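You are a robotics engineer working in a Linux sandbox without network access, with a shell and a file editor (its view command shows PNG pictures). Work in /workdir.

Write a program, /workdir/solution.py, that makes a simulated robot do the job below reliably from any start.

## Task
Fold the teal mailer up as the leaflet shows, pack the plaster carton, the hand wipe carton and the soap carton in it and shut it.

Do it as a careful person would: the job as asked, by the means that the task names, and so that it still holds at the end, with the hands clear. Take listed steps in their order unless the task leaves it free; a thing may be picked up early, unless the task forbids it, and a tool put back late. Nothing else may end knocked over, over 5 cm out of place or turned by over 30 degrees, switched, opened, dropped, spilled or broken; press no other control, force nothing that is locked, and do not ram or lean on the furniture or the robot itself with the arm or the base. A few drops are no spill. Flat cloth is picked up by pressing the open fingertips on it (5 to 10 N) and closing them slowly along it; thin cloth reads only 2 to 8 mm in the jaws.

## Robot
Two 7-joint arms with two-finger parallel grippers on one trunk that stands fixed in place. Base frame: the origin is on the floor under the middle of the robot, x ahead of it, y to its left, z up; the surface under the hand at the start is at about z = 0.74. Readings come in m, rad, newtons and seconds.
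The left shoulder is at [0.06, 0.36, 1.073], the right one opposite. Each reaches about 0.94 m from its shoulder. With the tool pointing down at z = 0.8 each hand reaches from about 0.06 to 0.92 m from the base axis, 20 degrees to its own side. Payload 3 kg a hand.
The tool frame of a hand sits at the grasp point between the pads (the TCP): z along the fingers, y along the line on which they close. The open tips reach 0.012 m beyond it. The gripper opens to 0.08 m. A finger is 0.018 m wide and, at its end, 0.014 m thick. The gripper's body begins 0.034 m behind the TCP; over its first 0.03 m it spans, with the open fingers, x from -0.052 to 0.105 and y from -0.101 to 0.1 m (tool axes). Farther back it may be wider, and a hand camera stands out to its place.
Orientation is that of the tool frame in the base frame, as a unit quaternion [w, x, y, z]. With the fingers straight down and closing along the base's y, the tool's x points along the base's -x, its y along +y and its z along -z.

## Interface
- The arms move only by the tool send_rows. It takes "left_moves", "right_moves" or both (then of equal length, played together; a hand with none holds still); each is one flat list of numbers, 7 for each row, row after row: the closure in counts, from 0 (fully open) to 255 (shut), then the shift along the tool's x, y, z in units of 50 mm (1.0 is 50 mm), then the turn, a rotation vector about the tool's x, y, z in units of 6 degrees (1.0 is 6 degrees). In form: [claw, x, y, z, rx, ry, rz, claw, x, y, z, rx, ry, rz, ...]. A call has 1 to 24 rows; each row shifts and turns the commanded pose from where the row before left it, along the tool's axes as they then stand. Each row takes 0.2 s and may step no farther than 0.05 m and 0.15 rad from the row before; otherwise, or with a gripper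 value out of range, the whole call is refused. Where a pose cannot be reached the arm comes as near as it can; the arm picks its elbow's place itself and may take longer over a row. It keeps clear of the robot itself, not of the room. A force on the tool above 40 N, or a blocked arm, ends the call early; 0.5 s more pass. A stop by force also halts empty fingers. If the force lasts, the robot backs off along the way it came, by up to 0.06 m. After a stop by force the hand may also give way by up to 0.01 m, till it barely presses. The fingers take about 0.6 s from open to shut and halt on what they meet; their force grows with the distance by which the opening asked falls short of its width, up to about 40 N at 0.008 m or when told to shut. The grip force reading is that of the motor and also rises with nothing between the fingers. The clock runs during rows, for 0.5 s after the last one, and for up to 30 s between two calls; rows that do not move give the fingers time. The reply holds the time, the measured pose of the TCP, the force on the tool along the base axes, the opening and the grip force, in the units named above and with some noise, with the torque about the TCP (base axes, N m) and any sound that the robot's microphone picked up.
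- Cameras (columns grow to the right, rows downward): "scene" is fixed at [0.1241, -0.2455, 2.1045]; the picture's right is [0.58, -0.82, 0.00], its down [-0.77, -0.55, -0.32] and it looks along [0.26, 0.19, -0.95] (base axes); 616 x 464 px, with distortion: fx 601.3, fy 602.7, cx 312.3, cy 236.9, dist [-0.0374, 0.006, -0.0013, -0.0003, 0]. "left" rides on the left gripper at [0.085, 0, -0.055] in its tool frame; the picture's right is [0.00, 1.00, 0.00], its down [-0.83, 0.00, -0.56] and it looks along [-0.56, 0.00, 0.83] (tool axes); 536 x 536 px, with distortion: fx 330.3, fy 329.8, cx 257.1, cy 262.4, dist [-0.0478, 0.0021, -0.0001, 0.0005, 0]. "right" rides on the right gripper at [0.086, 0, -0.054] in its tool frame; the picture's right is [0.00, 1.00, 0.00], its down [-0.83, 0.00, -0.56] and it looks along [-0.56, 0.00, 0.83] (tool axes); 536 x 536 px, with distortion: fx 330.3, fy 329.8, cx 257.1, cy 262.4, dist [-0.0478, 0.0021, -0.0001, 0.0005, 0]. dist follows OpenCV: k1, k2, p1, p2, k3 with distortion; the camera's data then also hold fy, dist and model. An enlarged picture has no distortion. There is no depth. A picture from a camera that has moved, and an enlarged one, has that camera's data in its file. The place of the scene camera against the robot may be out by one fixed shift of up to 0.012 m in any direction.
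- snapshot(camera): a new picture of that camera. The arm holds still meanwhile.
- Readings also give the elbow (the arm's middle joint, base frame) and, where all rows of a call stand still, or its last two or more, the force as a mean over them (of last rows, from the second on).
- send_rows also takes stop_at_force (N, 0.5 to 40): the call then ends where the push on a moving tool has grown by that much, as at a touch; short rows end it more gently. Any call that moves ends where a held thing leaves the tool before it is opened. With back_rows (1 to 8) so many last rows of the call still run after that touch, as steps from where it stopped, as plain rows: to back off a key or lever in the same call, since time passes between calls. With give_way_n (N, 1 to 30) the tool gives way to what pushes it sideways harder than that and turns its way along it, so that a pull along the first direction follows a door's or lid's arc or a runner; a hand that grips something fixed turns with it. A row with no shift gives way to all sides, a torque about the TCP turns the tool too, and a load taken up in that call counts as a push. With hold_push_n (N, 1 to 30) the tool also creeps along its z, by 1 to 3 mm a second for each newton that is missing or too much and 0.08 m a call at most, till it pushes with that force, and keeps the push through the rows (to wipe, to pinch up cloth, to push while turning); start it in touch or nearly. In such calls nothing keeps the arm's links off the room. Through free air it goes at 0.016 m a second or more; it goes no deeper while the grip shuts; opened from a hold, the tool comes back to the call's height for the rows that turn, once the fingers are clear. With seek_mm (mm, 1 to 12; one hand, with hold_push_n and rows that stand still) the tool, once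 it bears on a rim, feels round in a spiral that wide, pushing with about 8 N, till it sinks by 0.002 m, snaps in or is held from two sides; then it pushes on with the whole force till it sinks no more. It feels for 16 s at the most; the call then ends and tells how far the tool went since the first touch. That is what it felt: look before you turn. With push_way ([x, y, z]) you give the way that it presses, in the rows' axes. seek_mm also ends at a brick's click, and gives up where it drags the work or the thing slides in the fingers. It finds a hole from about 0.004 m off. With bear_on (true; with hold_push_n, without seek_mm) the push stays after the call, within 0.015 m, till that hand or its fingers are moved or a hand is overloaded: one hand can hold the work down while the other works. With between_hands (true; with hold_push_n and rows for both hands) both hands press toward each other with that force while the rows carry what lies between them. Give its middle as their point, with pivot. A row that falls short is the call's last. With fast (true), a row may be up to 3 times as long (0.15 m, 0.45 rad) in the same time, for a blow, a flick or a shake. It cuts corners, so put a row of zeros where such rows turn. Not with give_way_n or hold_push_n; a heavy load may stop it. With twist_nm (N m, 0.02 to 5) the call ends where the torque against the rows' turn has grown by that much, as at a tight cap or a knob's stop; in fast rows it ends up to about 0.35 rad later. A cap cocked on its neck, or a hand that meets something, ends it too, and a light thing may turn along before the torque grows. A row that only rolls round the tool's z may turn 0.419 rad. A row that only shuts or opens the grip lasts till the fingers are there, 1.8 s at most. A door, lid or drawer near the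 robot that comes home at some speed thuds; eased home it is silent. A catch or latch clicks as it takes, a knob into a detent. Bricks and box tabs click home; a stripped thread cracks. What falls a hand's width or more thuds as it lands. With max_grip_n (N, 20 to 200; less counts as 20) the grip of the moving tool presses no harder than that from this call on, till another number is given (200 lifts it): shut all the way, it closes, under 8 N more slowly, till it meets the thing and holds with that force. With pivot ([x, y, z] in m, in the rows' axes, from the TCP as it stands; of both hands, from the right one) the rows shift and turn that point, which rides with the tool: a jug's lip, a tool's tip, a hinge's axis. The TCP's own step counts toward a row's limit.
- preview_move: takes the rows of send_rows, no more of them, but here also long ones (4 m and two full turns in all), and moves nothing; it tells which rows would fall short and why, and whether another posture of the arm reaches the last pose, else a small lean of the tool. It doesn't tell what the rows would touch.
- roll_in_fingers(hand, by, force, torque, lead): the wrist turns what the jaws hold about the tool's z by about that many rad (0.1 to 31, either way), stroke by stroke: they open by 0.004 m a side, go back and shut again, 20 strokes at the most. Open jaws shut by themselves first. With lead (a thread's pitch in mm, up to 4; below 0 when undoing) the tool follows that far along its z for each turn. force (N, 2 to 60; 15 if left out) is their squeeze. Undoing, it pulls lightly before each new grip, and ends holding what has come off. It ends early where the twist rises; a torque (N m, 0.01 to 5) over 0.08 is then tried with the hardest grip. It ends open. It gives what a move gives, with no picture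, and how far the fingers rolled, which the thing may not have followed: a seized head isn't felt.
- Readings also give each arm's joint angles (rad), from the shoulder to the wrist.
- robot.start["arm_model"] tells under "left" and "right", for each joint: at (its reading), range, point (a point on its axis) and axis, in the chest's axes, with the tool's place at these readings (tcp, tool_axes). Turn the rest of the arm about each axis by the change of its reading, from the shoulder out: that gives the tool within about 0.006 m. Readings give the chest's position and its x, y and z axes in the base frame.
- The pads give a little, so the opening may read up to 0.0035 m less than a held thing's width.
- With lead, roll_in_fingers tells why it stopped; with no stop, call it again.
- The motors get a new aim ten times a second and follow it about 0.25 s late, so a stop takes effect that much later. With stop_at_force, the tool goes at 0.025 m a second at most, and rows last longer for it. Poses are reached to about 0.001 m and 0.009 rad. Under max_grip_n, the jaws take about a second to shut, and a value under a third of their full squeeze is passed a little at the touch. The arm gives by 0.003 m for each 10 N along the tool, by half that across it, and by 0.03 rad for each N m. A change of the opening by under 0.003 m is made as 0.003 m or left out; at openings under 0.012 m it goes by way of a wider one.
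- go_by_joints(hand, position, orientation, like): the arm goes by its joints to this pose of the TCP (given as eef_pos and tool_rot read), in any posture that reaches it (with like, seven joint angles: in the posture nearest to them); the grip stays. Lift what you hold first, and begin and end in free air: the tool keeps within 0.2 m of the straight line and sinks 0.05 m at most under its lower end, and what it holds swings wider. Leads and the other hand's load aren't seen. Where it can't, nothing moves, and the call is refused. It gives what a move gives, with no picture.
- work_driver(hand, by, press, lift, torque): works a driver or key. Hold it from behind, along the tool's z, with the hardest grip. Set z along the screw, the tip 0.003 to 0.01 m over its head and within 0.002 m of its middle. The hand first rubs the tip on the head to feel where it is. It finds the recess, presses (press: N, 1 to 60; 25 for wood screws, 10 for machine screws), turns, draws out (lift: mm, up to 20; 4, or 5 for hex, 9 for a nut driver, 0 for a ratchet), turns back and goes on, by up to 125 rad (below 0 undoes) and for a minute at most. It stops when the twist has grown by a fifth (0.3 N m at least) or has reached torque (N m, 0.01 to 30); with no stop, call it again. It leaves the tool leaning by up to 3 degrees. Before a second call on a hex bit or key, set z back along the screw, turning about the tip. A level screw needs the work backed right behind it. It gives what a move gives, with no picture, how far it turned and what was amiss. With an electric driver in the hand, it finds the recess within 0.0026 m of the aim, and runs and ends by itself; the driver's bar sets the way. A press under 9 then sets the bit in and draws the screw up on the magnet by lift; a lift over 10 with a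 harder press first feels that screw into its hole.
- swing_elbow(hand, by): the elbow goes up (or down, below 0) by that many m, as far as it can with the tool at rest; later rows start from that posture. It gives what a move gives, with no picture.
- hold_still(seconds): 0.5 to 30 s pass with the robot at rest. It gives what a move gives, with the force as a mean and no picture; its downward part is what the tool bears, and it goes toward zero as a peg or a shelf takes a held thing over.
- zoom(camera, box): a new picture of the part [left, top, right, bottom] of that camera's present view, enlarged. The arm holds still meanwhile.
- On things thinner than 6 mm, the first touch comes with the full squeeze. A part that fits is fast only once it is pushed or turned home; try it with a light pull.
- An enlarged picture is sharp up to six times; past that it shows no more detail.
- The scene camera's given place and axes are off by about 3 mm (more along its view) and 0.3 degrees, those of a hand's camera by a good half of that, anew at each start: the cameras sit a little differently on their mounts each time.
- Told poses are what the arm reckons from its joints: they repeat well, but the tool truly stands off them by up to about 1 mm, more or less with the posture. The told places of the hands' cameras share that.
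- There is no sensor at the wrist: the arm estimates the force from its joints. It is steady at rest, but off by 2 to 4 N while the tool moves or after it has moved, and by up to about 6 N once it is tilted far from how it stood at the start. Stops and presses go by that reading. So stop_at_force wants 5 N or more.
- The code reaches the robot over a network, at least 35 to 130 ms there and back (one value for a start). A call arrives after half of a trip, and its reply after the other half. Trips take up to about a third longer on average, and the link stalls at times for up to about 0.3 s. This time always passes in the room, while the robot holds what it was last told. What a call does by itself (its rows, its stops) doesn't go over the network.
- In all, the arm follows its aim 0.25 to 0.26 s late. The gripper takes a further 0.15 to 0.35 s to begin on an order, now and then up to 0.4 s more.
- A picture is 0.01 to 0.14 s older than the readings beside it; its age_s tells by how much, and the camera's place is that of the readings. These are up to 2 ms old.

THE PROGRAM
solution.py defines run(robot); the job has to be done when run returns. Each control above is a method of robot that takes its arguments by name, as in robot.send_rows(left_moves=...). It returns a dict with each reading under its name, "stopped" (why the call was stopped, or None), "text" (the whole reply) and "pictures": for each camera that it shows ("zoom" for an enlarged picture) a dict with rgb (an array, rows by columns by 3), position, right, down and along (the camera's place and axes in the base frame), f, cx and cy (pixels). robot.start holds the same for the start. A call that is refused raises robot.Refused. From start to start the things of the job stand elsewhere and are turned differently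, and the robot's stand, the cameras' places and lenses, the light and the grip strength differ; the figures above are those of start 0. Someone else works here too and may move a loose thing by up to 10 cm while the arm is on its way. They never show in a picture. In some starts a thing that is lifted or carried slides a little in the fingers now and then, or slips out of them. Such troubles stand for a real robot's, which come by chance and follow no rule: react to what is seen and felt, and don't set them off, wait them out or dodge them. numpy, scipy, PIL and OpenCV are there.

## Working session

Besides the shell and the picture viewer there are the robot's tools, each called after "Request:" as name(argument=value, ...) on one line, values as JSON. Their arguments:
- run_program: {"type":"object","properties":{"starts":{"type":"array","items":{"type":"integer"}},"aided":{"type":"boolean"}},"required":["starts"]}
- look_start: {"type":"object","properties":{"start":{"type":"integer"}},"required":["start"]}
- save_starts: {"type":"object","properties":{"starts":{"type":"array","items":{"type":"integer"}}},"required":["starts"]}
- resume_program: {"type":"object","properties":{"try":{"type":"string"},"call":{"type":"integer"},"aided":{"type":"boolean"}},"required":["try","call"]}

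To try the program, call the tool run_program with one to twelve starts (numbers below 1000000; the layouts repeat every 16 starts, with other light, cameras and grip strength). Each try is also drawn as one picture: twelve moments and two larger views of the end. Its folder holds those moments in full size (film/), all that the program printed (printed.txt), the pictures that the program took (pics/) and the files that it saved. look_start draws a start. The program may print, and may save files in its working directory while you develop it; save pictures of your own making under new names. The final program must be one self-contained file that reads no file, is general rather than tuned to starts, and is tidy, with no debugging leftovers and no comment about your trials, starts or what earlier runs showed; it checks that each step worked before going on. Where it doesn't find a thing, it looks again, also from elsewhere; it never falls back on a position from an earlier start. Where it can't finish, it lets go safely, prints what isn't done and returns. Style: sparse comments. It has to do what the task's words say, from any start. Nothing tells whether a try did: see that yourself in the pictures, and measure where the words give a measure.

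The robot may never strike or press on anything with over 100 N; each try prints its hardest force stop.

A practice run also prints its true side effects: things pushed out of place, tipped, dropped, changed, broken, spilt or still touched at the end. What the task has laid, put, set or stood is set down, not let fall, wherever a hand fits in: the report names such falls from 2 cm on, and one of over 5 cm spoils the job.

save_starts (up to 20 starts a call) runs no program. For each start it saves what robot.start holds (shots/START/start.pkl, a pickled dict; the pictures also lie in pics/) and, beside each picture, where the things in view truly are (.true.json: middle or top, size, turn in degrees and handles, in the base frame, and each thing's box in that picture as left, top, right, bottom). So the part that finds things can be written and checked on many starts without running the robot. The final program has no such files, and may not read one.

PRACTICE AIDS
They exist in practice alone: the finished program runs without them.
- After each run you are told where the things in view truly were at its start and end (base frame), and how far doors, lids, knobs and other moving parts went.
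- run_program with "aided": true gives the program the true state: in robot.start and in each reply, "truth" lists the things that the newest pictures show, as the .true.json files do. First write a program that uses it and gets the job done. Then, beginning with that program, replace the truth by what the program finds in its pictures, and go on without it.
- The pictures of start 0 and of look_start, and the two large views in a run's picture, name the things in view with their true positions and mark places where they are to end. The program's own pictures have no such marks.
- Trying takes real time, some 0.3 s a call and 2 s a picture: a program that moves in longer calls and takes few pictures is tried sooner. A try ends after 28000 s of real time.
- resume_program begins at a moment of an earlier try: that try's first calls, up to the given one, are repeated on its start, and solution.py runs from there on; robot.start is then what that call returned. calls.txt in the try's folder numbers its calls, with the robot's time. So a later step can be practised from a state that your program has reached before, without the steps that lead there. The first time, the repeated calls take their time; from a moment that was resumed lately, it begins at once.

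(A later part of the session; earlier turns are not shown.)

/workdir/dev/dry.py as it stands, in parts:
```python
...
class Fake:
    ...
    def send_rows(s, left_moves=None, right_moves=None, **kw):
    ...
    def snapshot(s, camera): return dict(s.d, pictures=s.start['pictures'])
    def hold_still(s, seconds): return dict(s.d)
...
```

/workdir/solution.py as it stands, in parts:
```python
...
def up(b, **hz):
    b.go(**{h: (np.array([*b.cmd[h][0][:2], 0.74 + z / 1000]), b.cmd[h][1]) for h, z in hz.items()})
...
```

View /workdir/tmp/lay.png

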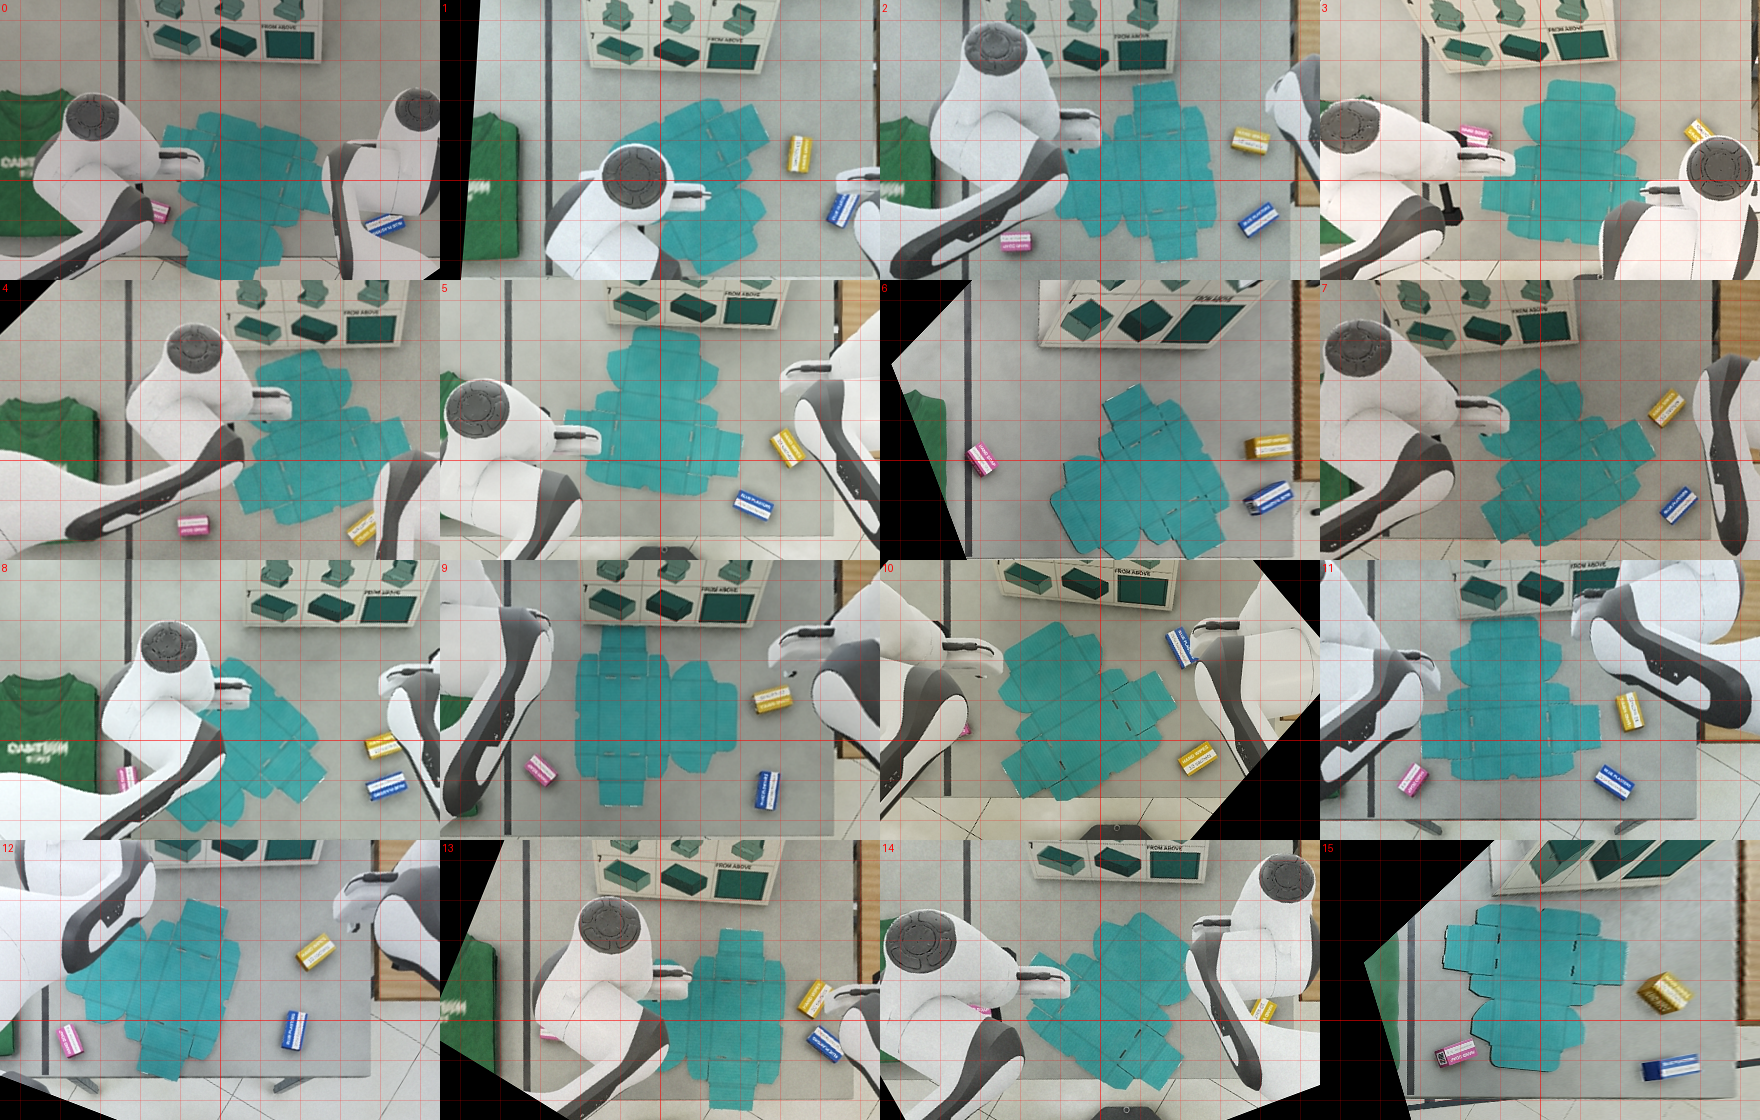

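```bash
cd /workdir; for r in 045 052 053 060 061; do echo "== $r"; cut -c1-150 runs/${r}_start13/printed.txt | grep -v NOTE | head -34; done
```

```text
== 045
moved l[-168.   71.   13.] e0.7 F[-1. -2.  0.] o0 r[169. -72.  12.] e0.9 F[ 0. -1. -2.] o0  M[-0. -9.  2.] 2 t0
load l[-13. 291.  13.] e5.6 F[ 1. 14.  2.] o0 r[ 13. 178.  18.] e8.6 F[-4. -9. 17.] o0  M[ 1. -1.  2.] -0 t0
30 l[-13. 285.  36.] e6.2 F[-2. 15.  2.] o0 r[ 13. 177.  18.] e8.9 F[ -3. -11.  17.] o0 T=26 M[ 2. -1.  2.] 1 t0
off l[-13. 295.  16.] e1.4 F[-1. -1.  2.] o0 r[ 14. 178.  18.] e8.7 F[-3. -9. 17.] o0 T=10 M[ 3. -1.  2.] 1 t0
load l[-13. 291.  14.] e4.4 F[ 1. 10.  1.] o0 r[ 14. 178.  18.] e8.7 F[-2. -9. 17.] o0 T=10 M[ 3. -1.  2.] 1 t0
scoop l[-12. 264.  44.] e2.5 F[1. 6. 1.] o0 r[ 14. 178.  18.] e8.7 F[-2. -9. 16.] o0 T=63 M[ 4. -1.  2.] 1 t0
120 l[-12. 226.  45.] e1.5 F[2. 6. 1.] o0 r[ 14. 178.  18.] e6.8 F[-1. -9. 13.] o0 T=119 M[ 4. -1.  2.] 1 t0
off l[-13. 289.  53.] e0.8 F[0. 1. 2.] o0 r[ 14. 178.  18.] e6.8 F[-0. -6. 12.] o0 T=59 M[ 4. -1.  2.] 1 t0
grip l[ 30. 247.  35.] e1.0 F[0. 1. 0.] o2 r[-14. -86.  17.] e5.4 F[-4. -1. 14.] o0 T=65 M[ 0. -0.  2.] -0 t0
60 l[ 29.  75. 287.] e1.2 F[-1. -1. -2.] o2 r[-13. -86.  18.] e5.6 F[-3.  1. 15.] o0 F=54 B=6 Lid=4 T=45 M[  1. -25.  50.] -0 t55
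back l[ 31. 230. 113.] e1.4 F[2. 1. 3.] o2 r[-13. -86.  17.] e5.4 F[-3. -1. 14.] o0 F=14 B=1 Lid=2 T=59 lo=2 ro=2 M[ 1. -1. 15.] -0 t13
let go l[ 30. 247. 184.] e0.9 F[ 0. -1.  0.] o50 r[-13. -86.  17.] e5.4 F[-2. -0. 12.] o0 F=13 Lid=0 T=59 lo=2 ro=2 M[ 1. -1. 15.] -0 t13
free l[ 30. 247. 184.] e1.1 F[-0. -1.  0.] o50 r[ -15. -134.   76.] e1.5 F[-1. -0. -1.] o0 F=18 T=59 lo=1 ro=1 M[-0. -5.  2.] -0 t0
138 l[10. 10. 18.] e6.9 F[-2.  3. 16.] o0 r[ 35. -42.  42.] e2.5 F[ 2. -3.  2.] o0 F=134 M[ 0. -0.  1.] 0 t0
off l[10.  9. 18.] e6.9 F[-1.  2. 14.] o0 r[  33. -119.   53.] e1.4 F[-0.  0. -2.] o0 F=68 M[ 0. -0.  1.] 0 t0
STOPPED t=91 row 6 (right hand): the force on the tool passed its limit at 40 N (t
STOPPED t=96 row 4 (right hand): the force on the tool passed its limit at 40 N (t
STOPPED t=101 row 3 (right hand): the force on the tool passed its limit at 40 N (t
grip l[ 51. 250.  37.] e4.6 F[ 1. -1.  3.] o2 r[-54. -35.  55.] e58.4 F[-0.  0. -1.] o0 F=67 T=65 M[1. 1. 2.] 0 t0
85 l[ 52.  69. 211.] e5.6 F[-1.  6.  4.] o2 r[-54. -36.  54.] e57.6 F[-0. -3. -1.] o0 F=67 B=23 Lid=14 T=51 M[  0. -83.  21.] -1 t19
back l[ 51. 185. 161.] e2.7 F[ 1. -1.  1.] o2 r[-54. -35.  55.] e58.5 F[-0.  0. -1.] o0 F=66 B=8 Lid=2 T=58 M[  3. -26.  21.] 1 t19
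let go l[ 51. 190. 234.] e2.3 F[0. 1. 1.] o50 r[-54. -34.  55.] e58.4 F[-0.  0. -2.] o0 F=66 B=4 M[  3. -21.   6.] 0 t4
behind l[ 48. 198.  52.] e4.0 F[1. 1. 1.] o0 r[-54. -34.  55.] e58.5 F[ 0.  1. -1.] o0 F=66 B=4 T=56 M[-12. -72.   6.] -4 t4
up l[49. 86. 50.] e4.1 F[ 1. -1.  1.] o0 r[-54. -34.  55.] e58.4 F[ 0.  1. -1.] o0 F=66 B=5 T=52 M[ -39. -177.    6.] -10 t5
110 l[49. 64. 49.] e3.8 F[2. 3. 3.] o0 r[-54. -34.  55.] e58.4 F[ 0.  1. -1.] o0 F=66 B=5 T=48 M[ -40. -201.    6.] -9 t5
125 l[49. 53. 44.] e3.9 F[2. 2. 4.] o0 r[-54. -34.  55.] e58.4 F[ 0.  1. -1.] o0 F=66 B=5 T=41 M[ -40. -216.    6.] -10 t5
138 l[49. 46. 38.] e4.1 F[1. 2. 3.] o0 r[-54. -34.  55.] e58.4 F[ 0.  1. -1.] o0 B=5 T=32 M[ -42. -228.    6.] -10 t5
off l[ 49. 238.  52.] e4.2 F[ 1. -1.  0.] o0 r[-54. -34.  55.] e58.3 F[ 0.  0. -1.] o0 B=5 T=45 M[ -42. -228.    6.] -9 t5
grip l[ 13. 472. 252.] e2.1 F[1. 0. 0.] o0 r[ 26. -74. 102.] e61.7 F[ 1. -0. -2.] o0 F=66 B=5 rfe=1 M[-0.  0.  6.] 0 t5
moved l[-166.  124.  252.] e2.1 F[-0.  1.  1.] o0 r[ 23. -77.  98.] e58.1 F[ 2.  1. -3.] o0 B=5 T=45 M[250. -98.   6.] 64 t5
== 052
148 l[10. 11. 18.] e5.9 F[-3.  2. 17.] o0 r[ 35. -37.  38.] e4.4 F[ 1. -6.  8.] o0 F=142 lfe=-13 rfe=-13 M[ 0. -0.  1.] 0 t0
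dwell l[10. 11. 18.] e6.0 F[-2.  2. 16.] o0 r[ 35. -36.  37.] e3.5 F[ 2. -5.  6.] o0 F=142 lfe=-17 rfe=-17 M[0. 1. 1.] 0 t0
off l[10. 11. 18.] e6.0 F[-3.  3. 17.] o0 r[  34. -118.   53.] e0.6 F[-0. -1. -2.] o0 F=83 lfe=-5 rfe=-5 M[ 0. -0.  1.] 0 t0
grip l[ 49. 247.  34.] e0.8 F[1. 3. 2.] o2 r[-50. -35.  15.] e6.7 F[-4. -4. 15.] o0 F=83 T=65 lfe=-5 M[1. 1. 1.] -0 t0
85 l[ 50.  66. 208.] e1.2 F[-2.  1. -2.] o2 r[-50. -34.  15.] e6.9 F[-3. -1. 14.] o0 F=83 B=80 Lid=7 T=18 lfe=-5 M[1. 2. 2.] -0 t0
back l[ 50. 183. 160.] e1.2 F[-2. -1.  2.] o2 r[-49. -34.  15.] e6.9 F[-2. -0. 14.] o0 F=83 B=44 Lid=2 T=40 lfe=-5 rfe=-5 M[2. 2. 1.] -0 t0
let go l[ 50. 188. 233.] e0.3 F[-1. -1.  0.] o50 r[-49. -34.  15.] e7.0 F[-2.  0. 13.] o0 F=83 B=33 Lid=1 T=44 lfe=-5 rfe=-5 M[2. 2. 1.] -0 t0
STOPPED t=123 row 7 (right hand): the force on the tool passed its limit at 40 N (t
up l[-49.  88.  53.] e1.6 F[0. 3. 1.] o0 r[-49. -34.  15.] e6.9 F[-2.  0. 20.] o0 F=83 B=81 Lid=5 T=47 lfe=-5 lo=1 M[4. 1. 1.] -0 t0
110 l[-47.  64.  54.] e5.5 F[-3. 12.  1.] o0 r[-49. -35.  15.] e6.9 F[-3. -1. 20.] o0 F=83 B=103 Lid=-16 T=38 lfe=-5 lo=1 M[ 4. -0.  1.] -0 t0
125 l[-48.  51.  49.] e5.0 F[-0. 11.  3.] o0 r[-49. -35.  15.] e6.9 F[-2. -1. 20.] o0 F=83 B=119 Lid=-32 T=22 lfe=-5 lo=1 M[ 4. -0.  1.] -0 t0
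138 l[-47.  42.  44.] e5.9 F[-3. 13. 12.] o0 r[-49. -35.  15.] e6.9 F[-2. -2. 20.] o0 F=83 B=130 Lid=-44 T=13 lfe=-5 M[ 4. -0.  1.] -0 t0
150 l[-47.  38.  40.] e10.8 F[-7. 19. 25.] o0 r[-48. -36.  15.] e6.9 F[-2. -4. 20.] o0 F=83 B=136 Lid=-53 T=23 lfe=-5 lbe=-2 M[ 5. -1.  1.] -0 t0
dwell l[-47.  37.  40.] e9.9 F[-5. 18. 24.] o0 r[-48. -36.  15.] e7.0 F[-1. -5. 19.] o0 F=83 B=137 Lid=-54 T=24 lfe=-5 lbe=-4 M[ 5. -1.  1.] -0 t0
off l[-48. 235.  50.] e0.9 F[ 1. -1.  1.] o0 r[-48. -36.  15.] e7.1 F[-1. -5. 21.] o0 F=83 B=75 Lid=-25 T=33 lfe=-5 rfe=-5 lbe=-1 M[ 5. -1.  1.] -0 t0
grip l[-49. -63.  40.] e1.7 F[-2.  1.  2.] o0 r[  36. -285.  200.] e0.6 F[-1.  0. -2.] o0 F=83 B=68 Lid=-27 T=41 lfe=-5 lbe=-1 M[  93. -114.   47.] 36
held l[-51. -59.  38.] e1.2 F[0. 1. 3.] o0 r[ 330. -100.  200.] e0.5 F[-0. -1. -2.] o0 F=83 B=68 Lid=-27 T=35 lfe=-5 rbe=-1 M[181.   4.  47.] 106 t50
== 053
grip l[-51. -64.  43.] e2.5 F[-1. -0.  2.] o3 r[  36. -285.  202.] e1.7 F[-1.  0. -2.] o0 F=83 B=74 Lid=-25 lfe=-5 rfe=-5 lbe=-1 M[ 1. -0.  2.] -0 t0
held l[-49. -59.  44.] e5.3 F[-2. -1. 11.] o3 r[ 330. -100.  202.] e1.8 F[ 0. -1. -2.] o0 F=90 B=71 Lid=-25 lfe=-5 rfe=-5 lbe=-1 M[ 3. -0.  2.] 0 t0
behind l[-51. -59.  44.] e5.2 F[-1. -1. 10.] o3 r[133. -81.  48.] e0.9 F[ 1. -0. -1.] o0 F=90 B=71 lfe=-5 rfe=-5 lbe=-1 rbe=-1 M[0. 0. 2.] 0 t0
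90 l[-50. -58.  43.] e5.4 F[-0. -0. 10.] o3 r[118. -23.  48.] e1.3 F[ 1. -1. -2.] o0 F=90 B=71 lfe=-5 rfe=88 lbe=-1 rbe=-1 M[-1.  2.  2.] 1 t0
138 l[-50. -59.  43.] e5.2 F[-2. -1. 10.] o3 r[ 87. -22.  48.] e1.3 F[ 1.  0. -2.] o0 F=90 B=71 lfe=-5 rfe=140 lbe=-1 rbe=-1 M[0. 1. 1.] 0 t0
off l[-51. -59.  43.] e5.2 F[-2. -1. 10.] o3 r[140. -46. 118.] e1.4 F[ 0. -1. -2.] o0 F=90 B=71 lfe=-5 rfe=70 lbe=-1 rbe=-1 M[0. 1. 2.] 0 t0
behind l[-51. -59.  43.] e5.1 F[-2. -1. 11.] o3 r[135.  92.  40.] e4.1 F[6. 3. 0.] o0 F=90 B=75 lfe=-5 rfe=70 rbe=4 rw=-2 M[-1.  1.  1.] 0 t0
90 l[-52. -60.  43.] e4.9 F[-3. -0. 10.] o3 r[118.  28.  54.] e0.8 F[ 2.  1. -3.] o0 F=91 B=91 lfe=-5 rfe=70 rbe=88 lo=1 rt=1 ri=1 rw=1 M[ 0. -1.  2.]
138 l[-52. -60.  43.] e4.8 F[-3. -1. 12.] o3 r[85. 29. 54.] e1.0 F[ 3.  1. -2.] o0 F=90 B=77 Lid=-28 lfe=-5 rfe=70 rbe=137 lo=1 rt=1 ri=1 rw=1 M[-1. -
off l[-51. -59.  43.] e4.9 F[-2.  0. 11.] o3 r[144.  53. 119.] e2.1 F[ 2.  0. -3.] o0 F=90 B=70 lfe=-5 rfe=70 rbe=70 lo=1 rt=1 ri=1 rw=1 M[-1.  0.  2.
lifted l[-50. -59.  84.] e0.6 F[-1. -2. -0.] o3 r[266. -32.  28.] e1.0 F[ 0. -1. -3.] o0 F=70 B=68 Lid=-28 lfe=-5 rfe=70 lbe=-1 rbe=69 lo=1 rt=1 ri=1 
under l[-50. -59.  84.] e0.6 F[-0. -1.  1.] o3 r[231. -33.  26.] e1.7 F[ 2. -0. -4.] o0 F=70 B=68 lfe=-5 rfe=70 lbe=-1 rbe=69 lo=1 ro=2 rt=1 ri=1 M[ 2
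down l[-50. -78.  39.] e4.1 F[-3. -1.  9.] o3 r[231. -33.  26.] e1.9 F[ 2. -2. -2.] o0 F=62 B=68 lfe=-5 rfe=70 lbe=-1 rbe=69 lo=1 ro=9 rt=5 ri=4 M[2. 
35 r[209. -33.  66.] e2.2 F[ 4. -0. -2.] o0 F=62 B=68 lfe=-5 rfe=70 lbe=-1 rbe=69 lo=1 ro=22 rt=15 ri=14 M[2. 2. 2.] 0 t0
55 r[178. -33.  92.] e1.9 F[ 3. -0. -2.] o0 F=61 B=68 lfe=-5 rfe=70 lbe=-1 rbe=69 lo=1 ro=46 rt=10 ri=9 M[2. 2. 2.] 0 t0
75 r[142. -33. 104.] e1.6 F[ 2. -0. -1.] o0 F=62 B=67 lfe=-5 rfe=78 lbe=-1 rbe=80 lo=1 ro=70 rt=9 ri=7 rw=1 M[2. 2. 2.] 0 t0
92 r[114. -33. 105.] e1.5 F[ 2. -1. -2.] o0 F=61 B=67 lfe=-5 rfe=88 lbe=-1 rbe=89 lo=1 ro=88 rt=7 ri=6 rw=1 M[2. 2. 2.] 0 t0
off l[-50. -77.  39.] e4.0 F[-3. -1.  9.] o3 r[241. -33.  84.] e1.9 F[ 1.  0. -2.] o0 F=62 B=67 lfe=-5 rfe=70 lbe=-1 rbe=70 lo=1 ro=41 rt=2 ri=1 M[2. 
up l[-50. -77.  39.] e4.0 F[-1. -2. 10.] o3 r[123.  -0. 116.] e1.3 F[ 2.  0. -2.] o0 F=62 B=66 lfe=-5 rfe=87 lbe=-1 rbe=88 lo=1 ro=86 rt=5 ri=4 rw=1 M
front r[123.  -1. 116.] e1.5 F[ 2.  0. -2.] o0 F=90 B=66 lfe=-5 rfe=89 lbe=-1 rbe=88 lo=1 ro=86 rt=5 ri=4 rw=1 M[3. 1. 1.] -1 t0
45 r[ 78.   0. 109.] e1.7 F[4. 0. 0.] o0 F=90 B=66 Lid=-28 lfe=-5 rfe=90 rbe=96 lo=1 ro=90 rt=36 ri=13 rw=1 M[2. 1. 2.] 0 t0
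85 r[86. -0. 80.] e2.1 F[ 1. -0.  1.] o46 F=90 B=66 lfe=-5 rfe=89 lbe=-1 rbe=87 lo=1 ro=82 rt=48 ri=48 rw=1 M[ 2. -0.  1.] -1 t0
STOPPED t=215 row 5 (right hand): the force on the tool passed its limit at 51 N (t
STOPPED t=220 row 3 (right hand): the force on the tool passed its limit at 50 N (t
STOPPED t=224 row 3 (right hand): the force on the tool passed its limit at 47 N (t
STOPPED t=228 row 3 (right hand): the force on the tool passed its limit at 50 N (t
straddle r[84.  3. 77.] e0.0 F[-1. -0.  4.] o46 F=89 B=67 lfe=-5 rfe=89 lbe=-1 rbe=88 lo=1 ro=83 rt=45 ri=53 rw=1 M[3. 3. 2.] 0 t0
STOPPED t=229 row 2 (right hand): the force on the tool passed its limit at 40 N (t
STOPPED t=231 row 7 (right hand): the force on the tool passed its limit at 40 N (t
too many stops
== 060
  sw 45 [-1.5  0.8  1.9  2.4 -0.8  1.2  0.8] 0 [ 0.4 -0.1 -0.   2.3  0.   0.9  0.4]
  sw 45 [-1.5  0.8  1.9  2.4 -0.8  1.2  0.8] 47 [-1.7  0.8  1.9  2.4 -0.8  1.2  0.8]
150 l[-78. -29.  49.] e0.4 F[-3.  2.  2.] o0 F=88 B=88 lfe=150 rfe=90 rbe=90 ro=90 rt=83 ri=97 M[0. 1. 2.] -0 t0
off l[-139.  -46.  118.] e1.0 F[ 1.  1. -0.] o0 lfe=86 M[-1. -0.  2.] -0 t0
150 l[-77.  25.  48.] e1.4 F[-2. -2.  0.] o0 B=90 lbe=151 M[-1. -0.  2.] -0 t1
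off l[-140.   40.  117.] e1.2 F[-0. -0. -0.] o0 lbe=87 M[-1. -0.  3.] -0 t1
  sw 30 [-1.1  0.5  1.5  2.5 -0.8  0.7  1. ] 70 [-1.   1.2  1.1  2.4 -1.6  0.7 -0.2]
lifted r[ 50. -62.  83.] e0.7 F[-0.  0. -2.] o3  M[ 0. -1. 44.] -0 t1
down l[-230.  -30.   25.] e0.7 F[-1.  0. -1.] o0 r[ 50. -62.  41.] e2.0 F[0. 0. 1.] o3 lo=8 lt=4 li=4 M[ 0. -1.  2.] -0 t1
45 l[-194.  -30.   80.] e1.2 F[-3.  2.  0.] o0 lo=31 lt=14 li=13 M[ 0. -0.  2.] -0 t1
88 l[-120.  -30.  105.] e0.8 F[-2.  0.  0.] o0 lfe=89 lbe=89 lo=83 lt=6 li=6 M[ 0. -0.  2.] -0 t1
off l[-240.  -30.   83.] e1.0 F[ 2.  2. -1.] o0 lfe=86 lo=38 lt=1 li=1 M[ 0. -0.  2.] -0 t1
  sw 68 [-1.2  1.2  1.2  2.4 -1.2  0.7 -0.7] 70 [-1.   1.2  1.1  2.4 -1.6  0.7 -0.2]
85 l[-86.  -0.  78.] e0.8 F[0. 1. 5.] o46 lfe=90 lo=90 lt=74 li=12 M[ 0. -0.  2.] -0 t0
down l[-86.  -1.  37.] e1.2 F[0. 1. 5.] o46 lt=99 li=40 M[ 0. -0.  1.] -0 t0
shut l[-98.  -1.  37.] e1.6 F[ 1. -1.  2.] o9 lt=70 li=110 M[-1. -0.  1.] -0 t0
STOPPED t=361 row 8 (left hand): the force on the tool passed its limit at 40 N (th
press l[-98.  -0.  37.] e0.0 F[ 2. -1.  1.] o9  M[0. 1. 2.] -0 t0
STOPPED t=362 row 3 (left hand): the force on the tool passed its limit at 40 N (th
open l[-98.   1.  28.] e6.8 F[-3. -1. 19.] o26 lt=78 li=91 M[-1. -0.  1.] -0 t0
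shut l[-99.  -0.  33.] e1.7 F[-1.  1. -4.] o9 lt=71 li=110 M[-2. -0.  4.] 1 t1
press l[-98.   0.  29.] e9.0 F[-5. -4. 22.] o9  M[-1. -0.  2.] -0 t0
open l[-98.   0.  29.] e9.1 F[-0. -1.  1.] o26 lt=73 li=106 M[-1. -0.  2.] -0 t0
shut l[-99.   0.  33.] e1.2 F[-2.  1. -2.] o9  M[-2. -0.  3.] 1 t1
press l[-98.   0.  30.] e10.6 F[-6. -4. 28.] o9  M[-1. -0.  1.] -0 t0
open l[-98.   0.  30.] e10.6 F[ 0. -0.  1.] o26 lt=75 M[-1. -0.  2.] -0 t0
shut l[-99.   0.  33.] e0.8 F[ 1.  1. -0.] o9  M[-1. -0.  2.] -0 t0
press l[-98.   0.  33.] e14.6 F[-7. -6. 35.] o9 lt=76 li=104 M[-1. -0.  2.] -0 t0
open l[-98.   1.  33.] e14.6 F[ 0. -0.  0.] o26 li=102 M[-1. -0.  2.] -0 t0
shut l[-99.   0.  33.] e1.2 F[0. 0. 1.] o9  M[-1. -0.  2.] -0 t0
away l[-98.  -0. 121.] e1.1 F[-1.  0.  0.] o26 lt=73 li=106 M[-4. -0.  8.] 1 t3
  sw 35 [-0.4  0.7  1.   2.1 -0.8  0.8  1.1] 70 [-1.   1.2  1.1  2.4 -1.6  0.7 -0.2]
== 061
shut l[-98.  -0.  32.] e2.3 F[3. 0. 5.] o9 F=88 B=90 Lid=-27 rfe=90 rbe=90 lt=68 li=112 ro=90 rt=82 ri=97 M[-1.  0.  1.] -0 t0
press l[-98.  -0.  32.] e8.7 F[-1. -4. 22.] o9  M[-1.  0.  1.] -0 t0
open l[-98.   0.  29.] e8.3 F[-1. -5. 21.] o26 lt=74 li=99 M[-1.  0.  1.] -0 t0
shut l[-99.  -1.  30.] e0.7 F[ 3. -1.  1.] o9 lt=70 li=110 M[-2.  0.  1.] -0 t0
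press l[-99.  -1.  30.] e6.4 F[-1. -5. 16.] o9  M[-2.  0.  1.] -0 t0
open l[-98.  -0.  29.] e8.6 F[-3. -7. 20.] o26  M[-1.  0.  1.] -0 t0
shut l[-99.  -0.  30.] e0.6 F[ 2. -2.  1.] o9  M[-2.  0.  2.] 1 t0
press l[-99.  -0.  30.] e6.7 F[-4. -6. 18.] o9  M[-2.  0.  1.] -0 t0
open l[-99.   0.  27.] e6.5 F[ 1. -3. 15.] o26 lt=88 li=93 M[-2.  0.  1.] -0 t0
away l[-100.   -0.  122.] e0.9 F[ 1. -0.  0.] o26  M[-1. -1.  2.] -0 t1
  sw 66 [-0.7  1.5  1.1  1.7  0.6  0.8  1.4] 70 [-1.   1.2  1.1  2.4 -1.6  0.7 -0.2]
(29, 24) l[-132.   96.  121.] e0.9 F[-0.  4. -0.] o46 F=91 B=91 lo=90 lw=6 M[-1.  0.  6.] -0 t5
(2, 33) l[-108.   89.  126.] e4.6 F[-10.   4.   4.] o46 Lid=-2 lw=18 M[3. 3. 7.] -2 t4
(-27, 30) l[-82.  93. 125.] e7.8 F[-16.   6.   5.] o46 Lid=10 lw=23 M[10.  7.  7.] -6 t3
crack l[-76.  91. 126.] e7.5 F[-14.   6.   4.] o21 F=89 lw=31 M[12.  7.  6.] -9 t2
off l[-172.   85.  126.] e0.8 F[1. 2. 2.] o46 Lid=2 lw=15 M[ 0. -1.  5.] -0 t3
  sw 47 [-0.3  0.9  0.9  2.2 -1.3  0.3 -0. ] 70 [-1.1  1.5  1.2  1.9  0.4  0.9  1.1]
(29, 24) r[132.  68. 130.] e1.3 F[ 5.  4. -4.] o45 F=91 Lid=11 T=39 lw=12 rw=10 M[ 1. -1.  6.] -1 t5
(2, 33) r[105.  58. 131.] e1.1 F[ 6.  2. -5.] o45 Lid=4 rw=79 M[-1.  1.  7.] 1 t4
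(-27, 30) r[ 75.  60. 131.] e1.5 F[ 6.  0. -4.] o46 F=90 Lid=-5 rw=134 M[-3.  2.  3.] 1 t2
crack r[ 69.  58. 131.] e0.8 F[ 6.  0. -5.] o22 B=90 rw=148 M[-2.  2.  2.] 1 t1
off r[172.  55. 132.] e1.5 F[ 3.  2. -5.] o46 rw=86 M[-1.  1.  3.] 0 t1
```

```bash
cd /workdir
mkdir -p src data; cat > src/a_base.py <<'EOF'
"""Fold the teal mailer up, pack the three cartons in it and shut it.

Lengths are in mm and angles in degrees; heights count from the table. The mailer's frame has
its origin under the middle of its floor, x along the box and y toward the lid. Side +1 or -1
is the one at +x or -x.
"""
import cv2
import numpy as np
from scipy.optimize import least_squares
from scipy.spatial.transform import Rotation

TABLE = np.array([0.0, 0.0, 740.0])
HANDS = {'left': 1, 'right': -1}
TIP = np.array([9.0, 14.0, 12.3])  # half sizes of the shut fingertips and their reach past the TCP
TRAVEL = 270.0
ELBOW_OUT = [-1.5, 0.8, 1.8, 2.4, -0.9, 1.05, 0.9]


class Snag(Exception):
    """A move did not go as planned; the step may be tried again."""


class GiveUp(Exception):
    """A step cannot be finished."""


def sin(a):
    return np.sin(np.radians(a))


def cos(a):
    return np.cos(np.radians(a))


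def wrap(a, period=360):
    return (a + period / 2) % period - period / 2


def rx(a):
    return np.array([[1, 0, 0], [0, cos(a), -sin(a)], [0, sin(a), cos(a)]])


def ry(a):
    return np.array([[cos(a), 0, sin(a)], [0, 1, 0], [-sin(a), 0, cos(a)]])


def rz(a):
    return np.array([[cos(a), -sin(a), 0], [sin(a), cos(a), 0], [0, 0, 1]])


def tool(along, camera):
    """Tool axes with the fingers along one direction and the camera toward another."""
    z = np.array(along, float) / np.linalg.norm(along)
    x = np.array(camera, float) - z * np.dot(camera, z)
    x /= np.linalg.norm(x)
    return np.column_stack([x, np.cross(z, x), z])


def upright(azimuth):
    return tool((0, 0, -1), (cos(azimuth), sin(azimuth), 0))


def raised(pose, by):
    return pose[0] + [0, 0, by], pose[1]


def at_height(pose, z):
    return np.array([pose[0][0], pose[0][1], z]), pose[1]


class Frame:
    """A place and heading on the table."""

    def __init__(self, x, y, yaw):
        self.origin, self.yaw, self.axes = np.array([x, y, 0.0]), float(yaw), rz(yaw)

    def point(self, p):
        return self.origin + np.asarray(p, float) @ self.axes.T

    def local(self, p):
        return (np.asarray(p, float) - self.origin) @ self.axes

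    def pose(self, p, axes):
        return self.point(p), self.axes @ axes

    def sub(self, x, y, turn=0):
        return Frame(*self.point((x, y, 0))[:2], self.yaw + turn)

    def toward(self, other, part):
        xy = self.origin + part * (other.origin - self.origin)
        return Frame(xy[0], xy[1], self.yaw + part * wrap(other.yaw - self.yaw))


class Arms:
    """Moves the hands along lists of poses and keeps track of what they were told."""

    def __init__(self, robot):
        self.robot, self.reply, self.clicked = robot, robot.start, False
        self.told = {hand: self.pose(hand) for hand in HANDS}
        self.jaws = {hand: self.opening(hand) for hand in HANDS}

    def pose(self, hand):
        w, x, y, z = self.reply[hand + '_tool_rot']
        return 1000 * np.array(self.reply[hand + '_eef_pos']) - TABLE, Rotation.from_quat([x, y, z, w]).as_matrix()

    def force(self, hand):
        return np.array(self.reply[hand + '_contact_force'])

    def opening(self, hand):
        return 1000 * self.reply[hand + '_opening']

    def take(self, reply):
        self.reply = reply
        self.clicked |= any('heard' in line and 'click' in line for line in reply['text'].splitlines())

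    def dwell(self, seconds):
        self.take(self.robot.hold_still(seconds=seconds))

    def rows(self, hand, way, step):
        (p, axes), rows = self.told[hand], []
        for q, goal in [way] if isinstance(way, tuple) else way:
            turn = Rotation.from_matrix(axes.T @ goal).as_rotvec()
            n = max(1, int(np.ceil(max(np.linalg.norm(q - p) / step, np.linalg.norm(turn) / 0.14) - 1e-6)))
            rows += [(p + (q - p) * k / n, axes @ Rotation.from_rotvec(turn * k / n).as_matrix())
                     for k in range(1, n + 1)]
            p, axes = q, goal
        return rows

    def send(self, ways, **options):
        for hand, way in ways.items():
            (p, axes), numbers = self.told[hand], []
            for q, goal in way:
                turn = Rotation.from_matrix(axes.T @ goal).as_rotvec(degrees=True)
                numbers += [np.clip(255 * (1 - self.jaws[hand] / 80), 0, 255), *(axes.T @ (q - p) / 50), *(turn / 6)]
                p, axes = q, goal
            self.told[hand], options[hand + '_moves'] = (p, axes), [float(n) for n in numbers]
        self.take(self.robot.send_rows(**options))
        why = self.reply['stopped']
        short = [hand for hand in ways if hand + ' hand out of reach' in self.reply['text']]
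        for hand in HANDS:
            if hand in short or why and (hand in ways or 'limit' in why):
                self.told[hand] = self.pose(hand)
        if short:
            raise Snag('the %s hand fell short' % short[0])
        return why

    def move(self, ways, step=45, jaws=None, wait=0, retries=3, **options):
        """Play a pose or a list of poses for each hand in ways, taking up again after a force stop."""
        ways = {hand: self.rows(hand, way, step) for hand, way in ways.items()}
        length = max(map(len, ways.values())) + wait
        for hand, way in ways.items():
            way += way[-1:] * (length - len(way))
            if jaws is not None:
                self.jaws[hand] = jaws[hand] if isinstance(jaws, dict) else jaws
        row = 0
        while row < length:
            idle = {hand: pose for hand, pose in self.told.items() if hand not in ways}
            why = self.send({hand: way[row:row + 24] for hand, way in ways.items()}, **options)
            if not why:
                row += 24
                continue
            retries -= 1
            if 'limit' not in why or retries < 0:
                raise Snag(why)
            row = max(0, row + int(why.split('row ')[1].split()[0]) - 3)
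            for hand, pose in idle.items():
                if np.linalg.norm(pose[0] - self.told[hand][0]) > 2:
                    self.move({hand: pose}, step=1.5, retries=retries)
            self.move({hand: way[row] for hand, way in ways.items()}, step=3, retries=retries)

    def hop(self, goals, height=TRAVEL, **options):
        """Go up, across and down."""
        ways = {}
        for hand, goal in goals.items():
            here = self.told[hand]
            ways[hand] = [at_height(here, max(height, here[0][2])), at_height(goal, max(height, goal[0][2])), goal]
        self.move(ways, **options)

    def unfold(self, hand, pose):
        """Reach a pose by the joints, with the elbow out to the side."""
        x, y, z, w = Rotation.from_matrix(pose[1]).as_quat().tolist()
        self.take(self.robot.go_by_joints(hand=hand, position=((pose[0] + TABLE) / 1000).tolist(),
                                          orientation=[w, x, y, z], like=ELBOW_OUT))
        self.told[hand] = pose

    def elbows_out(self, hands=HANDS):
        """The forearms meet when the elbows stand straight up."""
        for hand in hands:
            p, axes = self.pose(hand)
            shoulder = np.array([60, 360 * HANDS[hand], 1073]) - TABLE
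            line = p - 207 * axes[:, 2] - shoulder
            line /= np.linalg.norm(line)
            elbow = 1000 * np.array(self.reply[hand + '_elbow']) - TABLE - shoulder
            elbow -= line * (elbow @ line)
            top = np.linalg.norm(elbow) * np.sqrt(1 - line[2] ** 2)
            if elbow[2] > top * cos(36):
                self.take(self.robot.swing_elbow(hand=hand, by=float(top * cos(50) - elbow[2]) / 1000))

    def let_go(self):
        """Open what is pinched, draw each hand back along its fingers and lift it."""
        for hand in HANDS:
            p, axes = self.told[hand] = self.pose(hand)
            if p[2] > TRAVEL - 20:
                continue
            width = self.opening(hand)
            back = (p - 110 * axes[:, 2], axes)
            for way, options in (((p, axes), dict(jaws=min(80, width + 24) if width > 1.5 else 0, wait=3)),
                                 (back, dict(step=15)), (at_height(back, max(TRAVEL, back[0][2])), {})):
                try:
                    self.move({hand: way}, retries=1, **options)
                except Snag as snag:
                    print('while letting go:', snag)
EOF
cat > src/mk.sh <<'EOF'
#!/bin/bash
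cd /workdir/src; python3 - "$@" <<'PY'
import sys
open('../solution.py', 'w').write('\n\n'.join(open(f).read().strip('\n') + '\n' for f in sys.argv[1:]))
PY
EOF
chmod +x src/mk.sh
cat > src/s1.py <<'EOF'
import pickle
def run(robot):
    A = Arms(robot); log = []; c = np.array([540., -60, 0])
    def shot(tag, cams=('left', 'right')):
        for cam in cams:
            r = robot.snapshot(camera=cam); log.append(dict(tag=tag, cam=cam, pic=r['pictures'][cam], truth=r.get('truth'), pose=A.pose(cam) if cam != 'scene' else None, clock=r['clock']))
    def survey(s): return c + [0, s * 287, 330], rx(s * 19) @ upright(s * 90)
    for h, s in HANDS.items(): A.unfold(h, survey(s))
    shot('survey', ('left', 'right', 'scene'))
    m = [t for t in log[-1]['truth'] if t['name'] == 'teal mailer'][0]; F = Frame(m['centre'][0] * 1000, m['centre'][1] * 1000, m['yaw']); c = F.point((0, 55, 0)); c[0] = min(c[0], 570)
    A.move({h: (c + [-90, s * 190, 300], upright(180)) for h, s in HANDS.items()}); shot('down')
    A.move({h: (c + [140 * cos(100), s * 140 * sin(100), 270], upright(s * 100)) for h, s in HANDS.items()}); shot('look')
    print(A.reply['clock'], A.reply['left_joint angles'], A.reply['right_joint angles'])
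    pickle.dump(log, open('log.pkl', 'wb'))
EOF
src/mk.sh a_base.py s1.py
```

```text
(no output)
```

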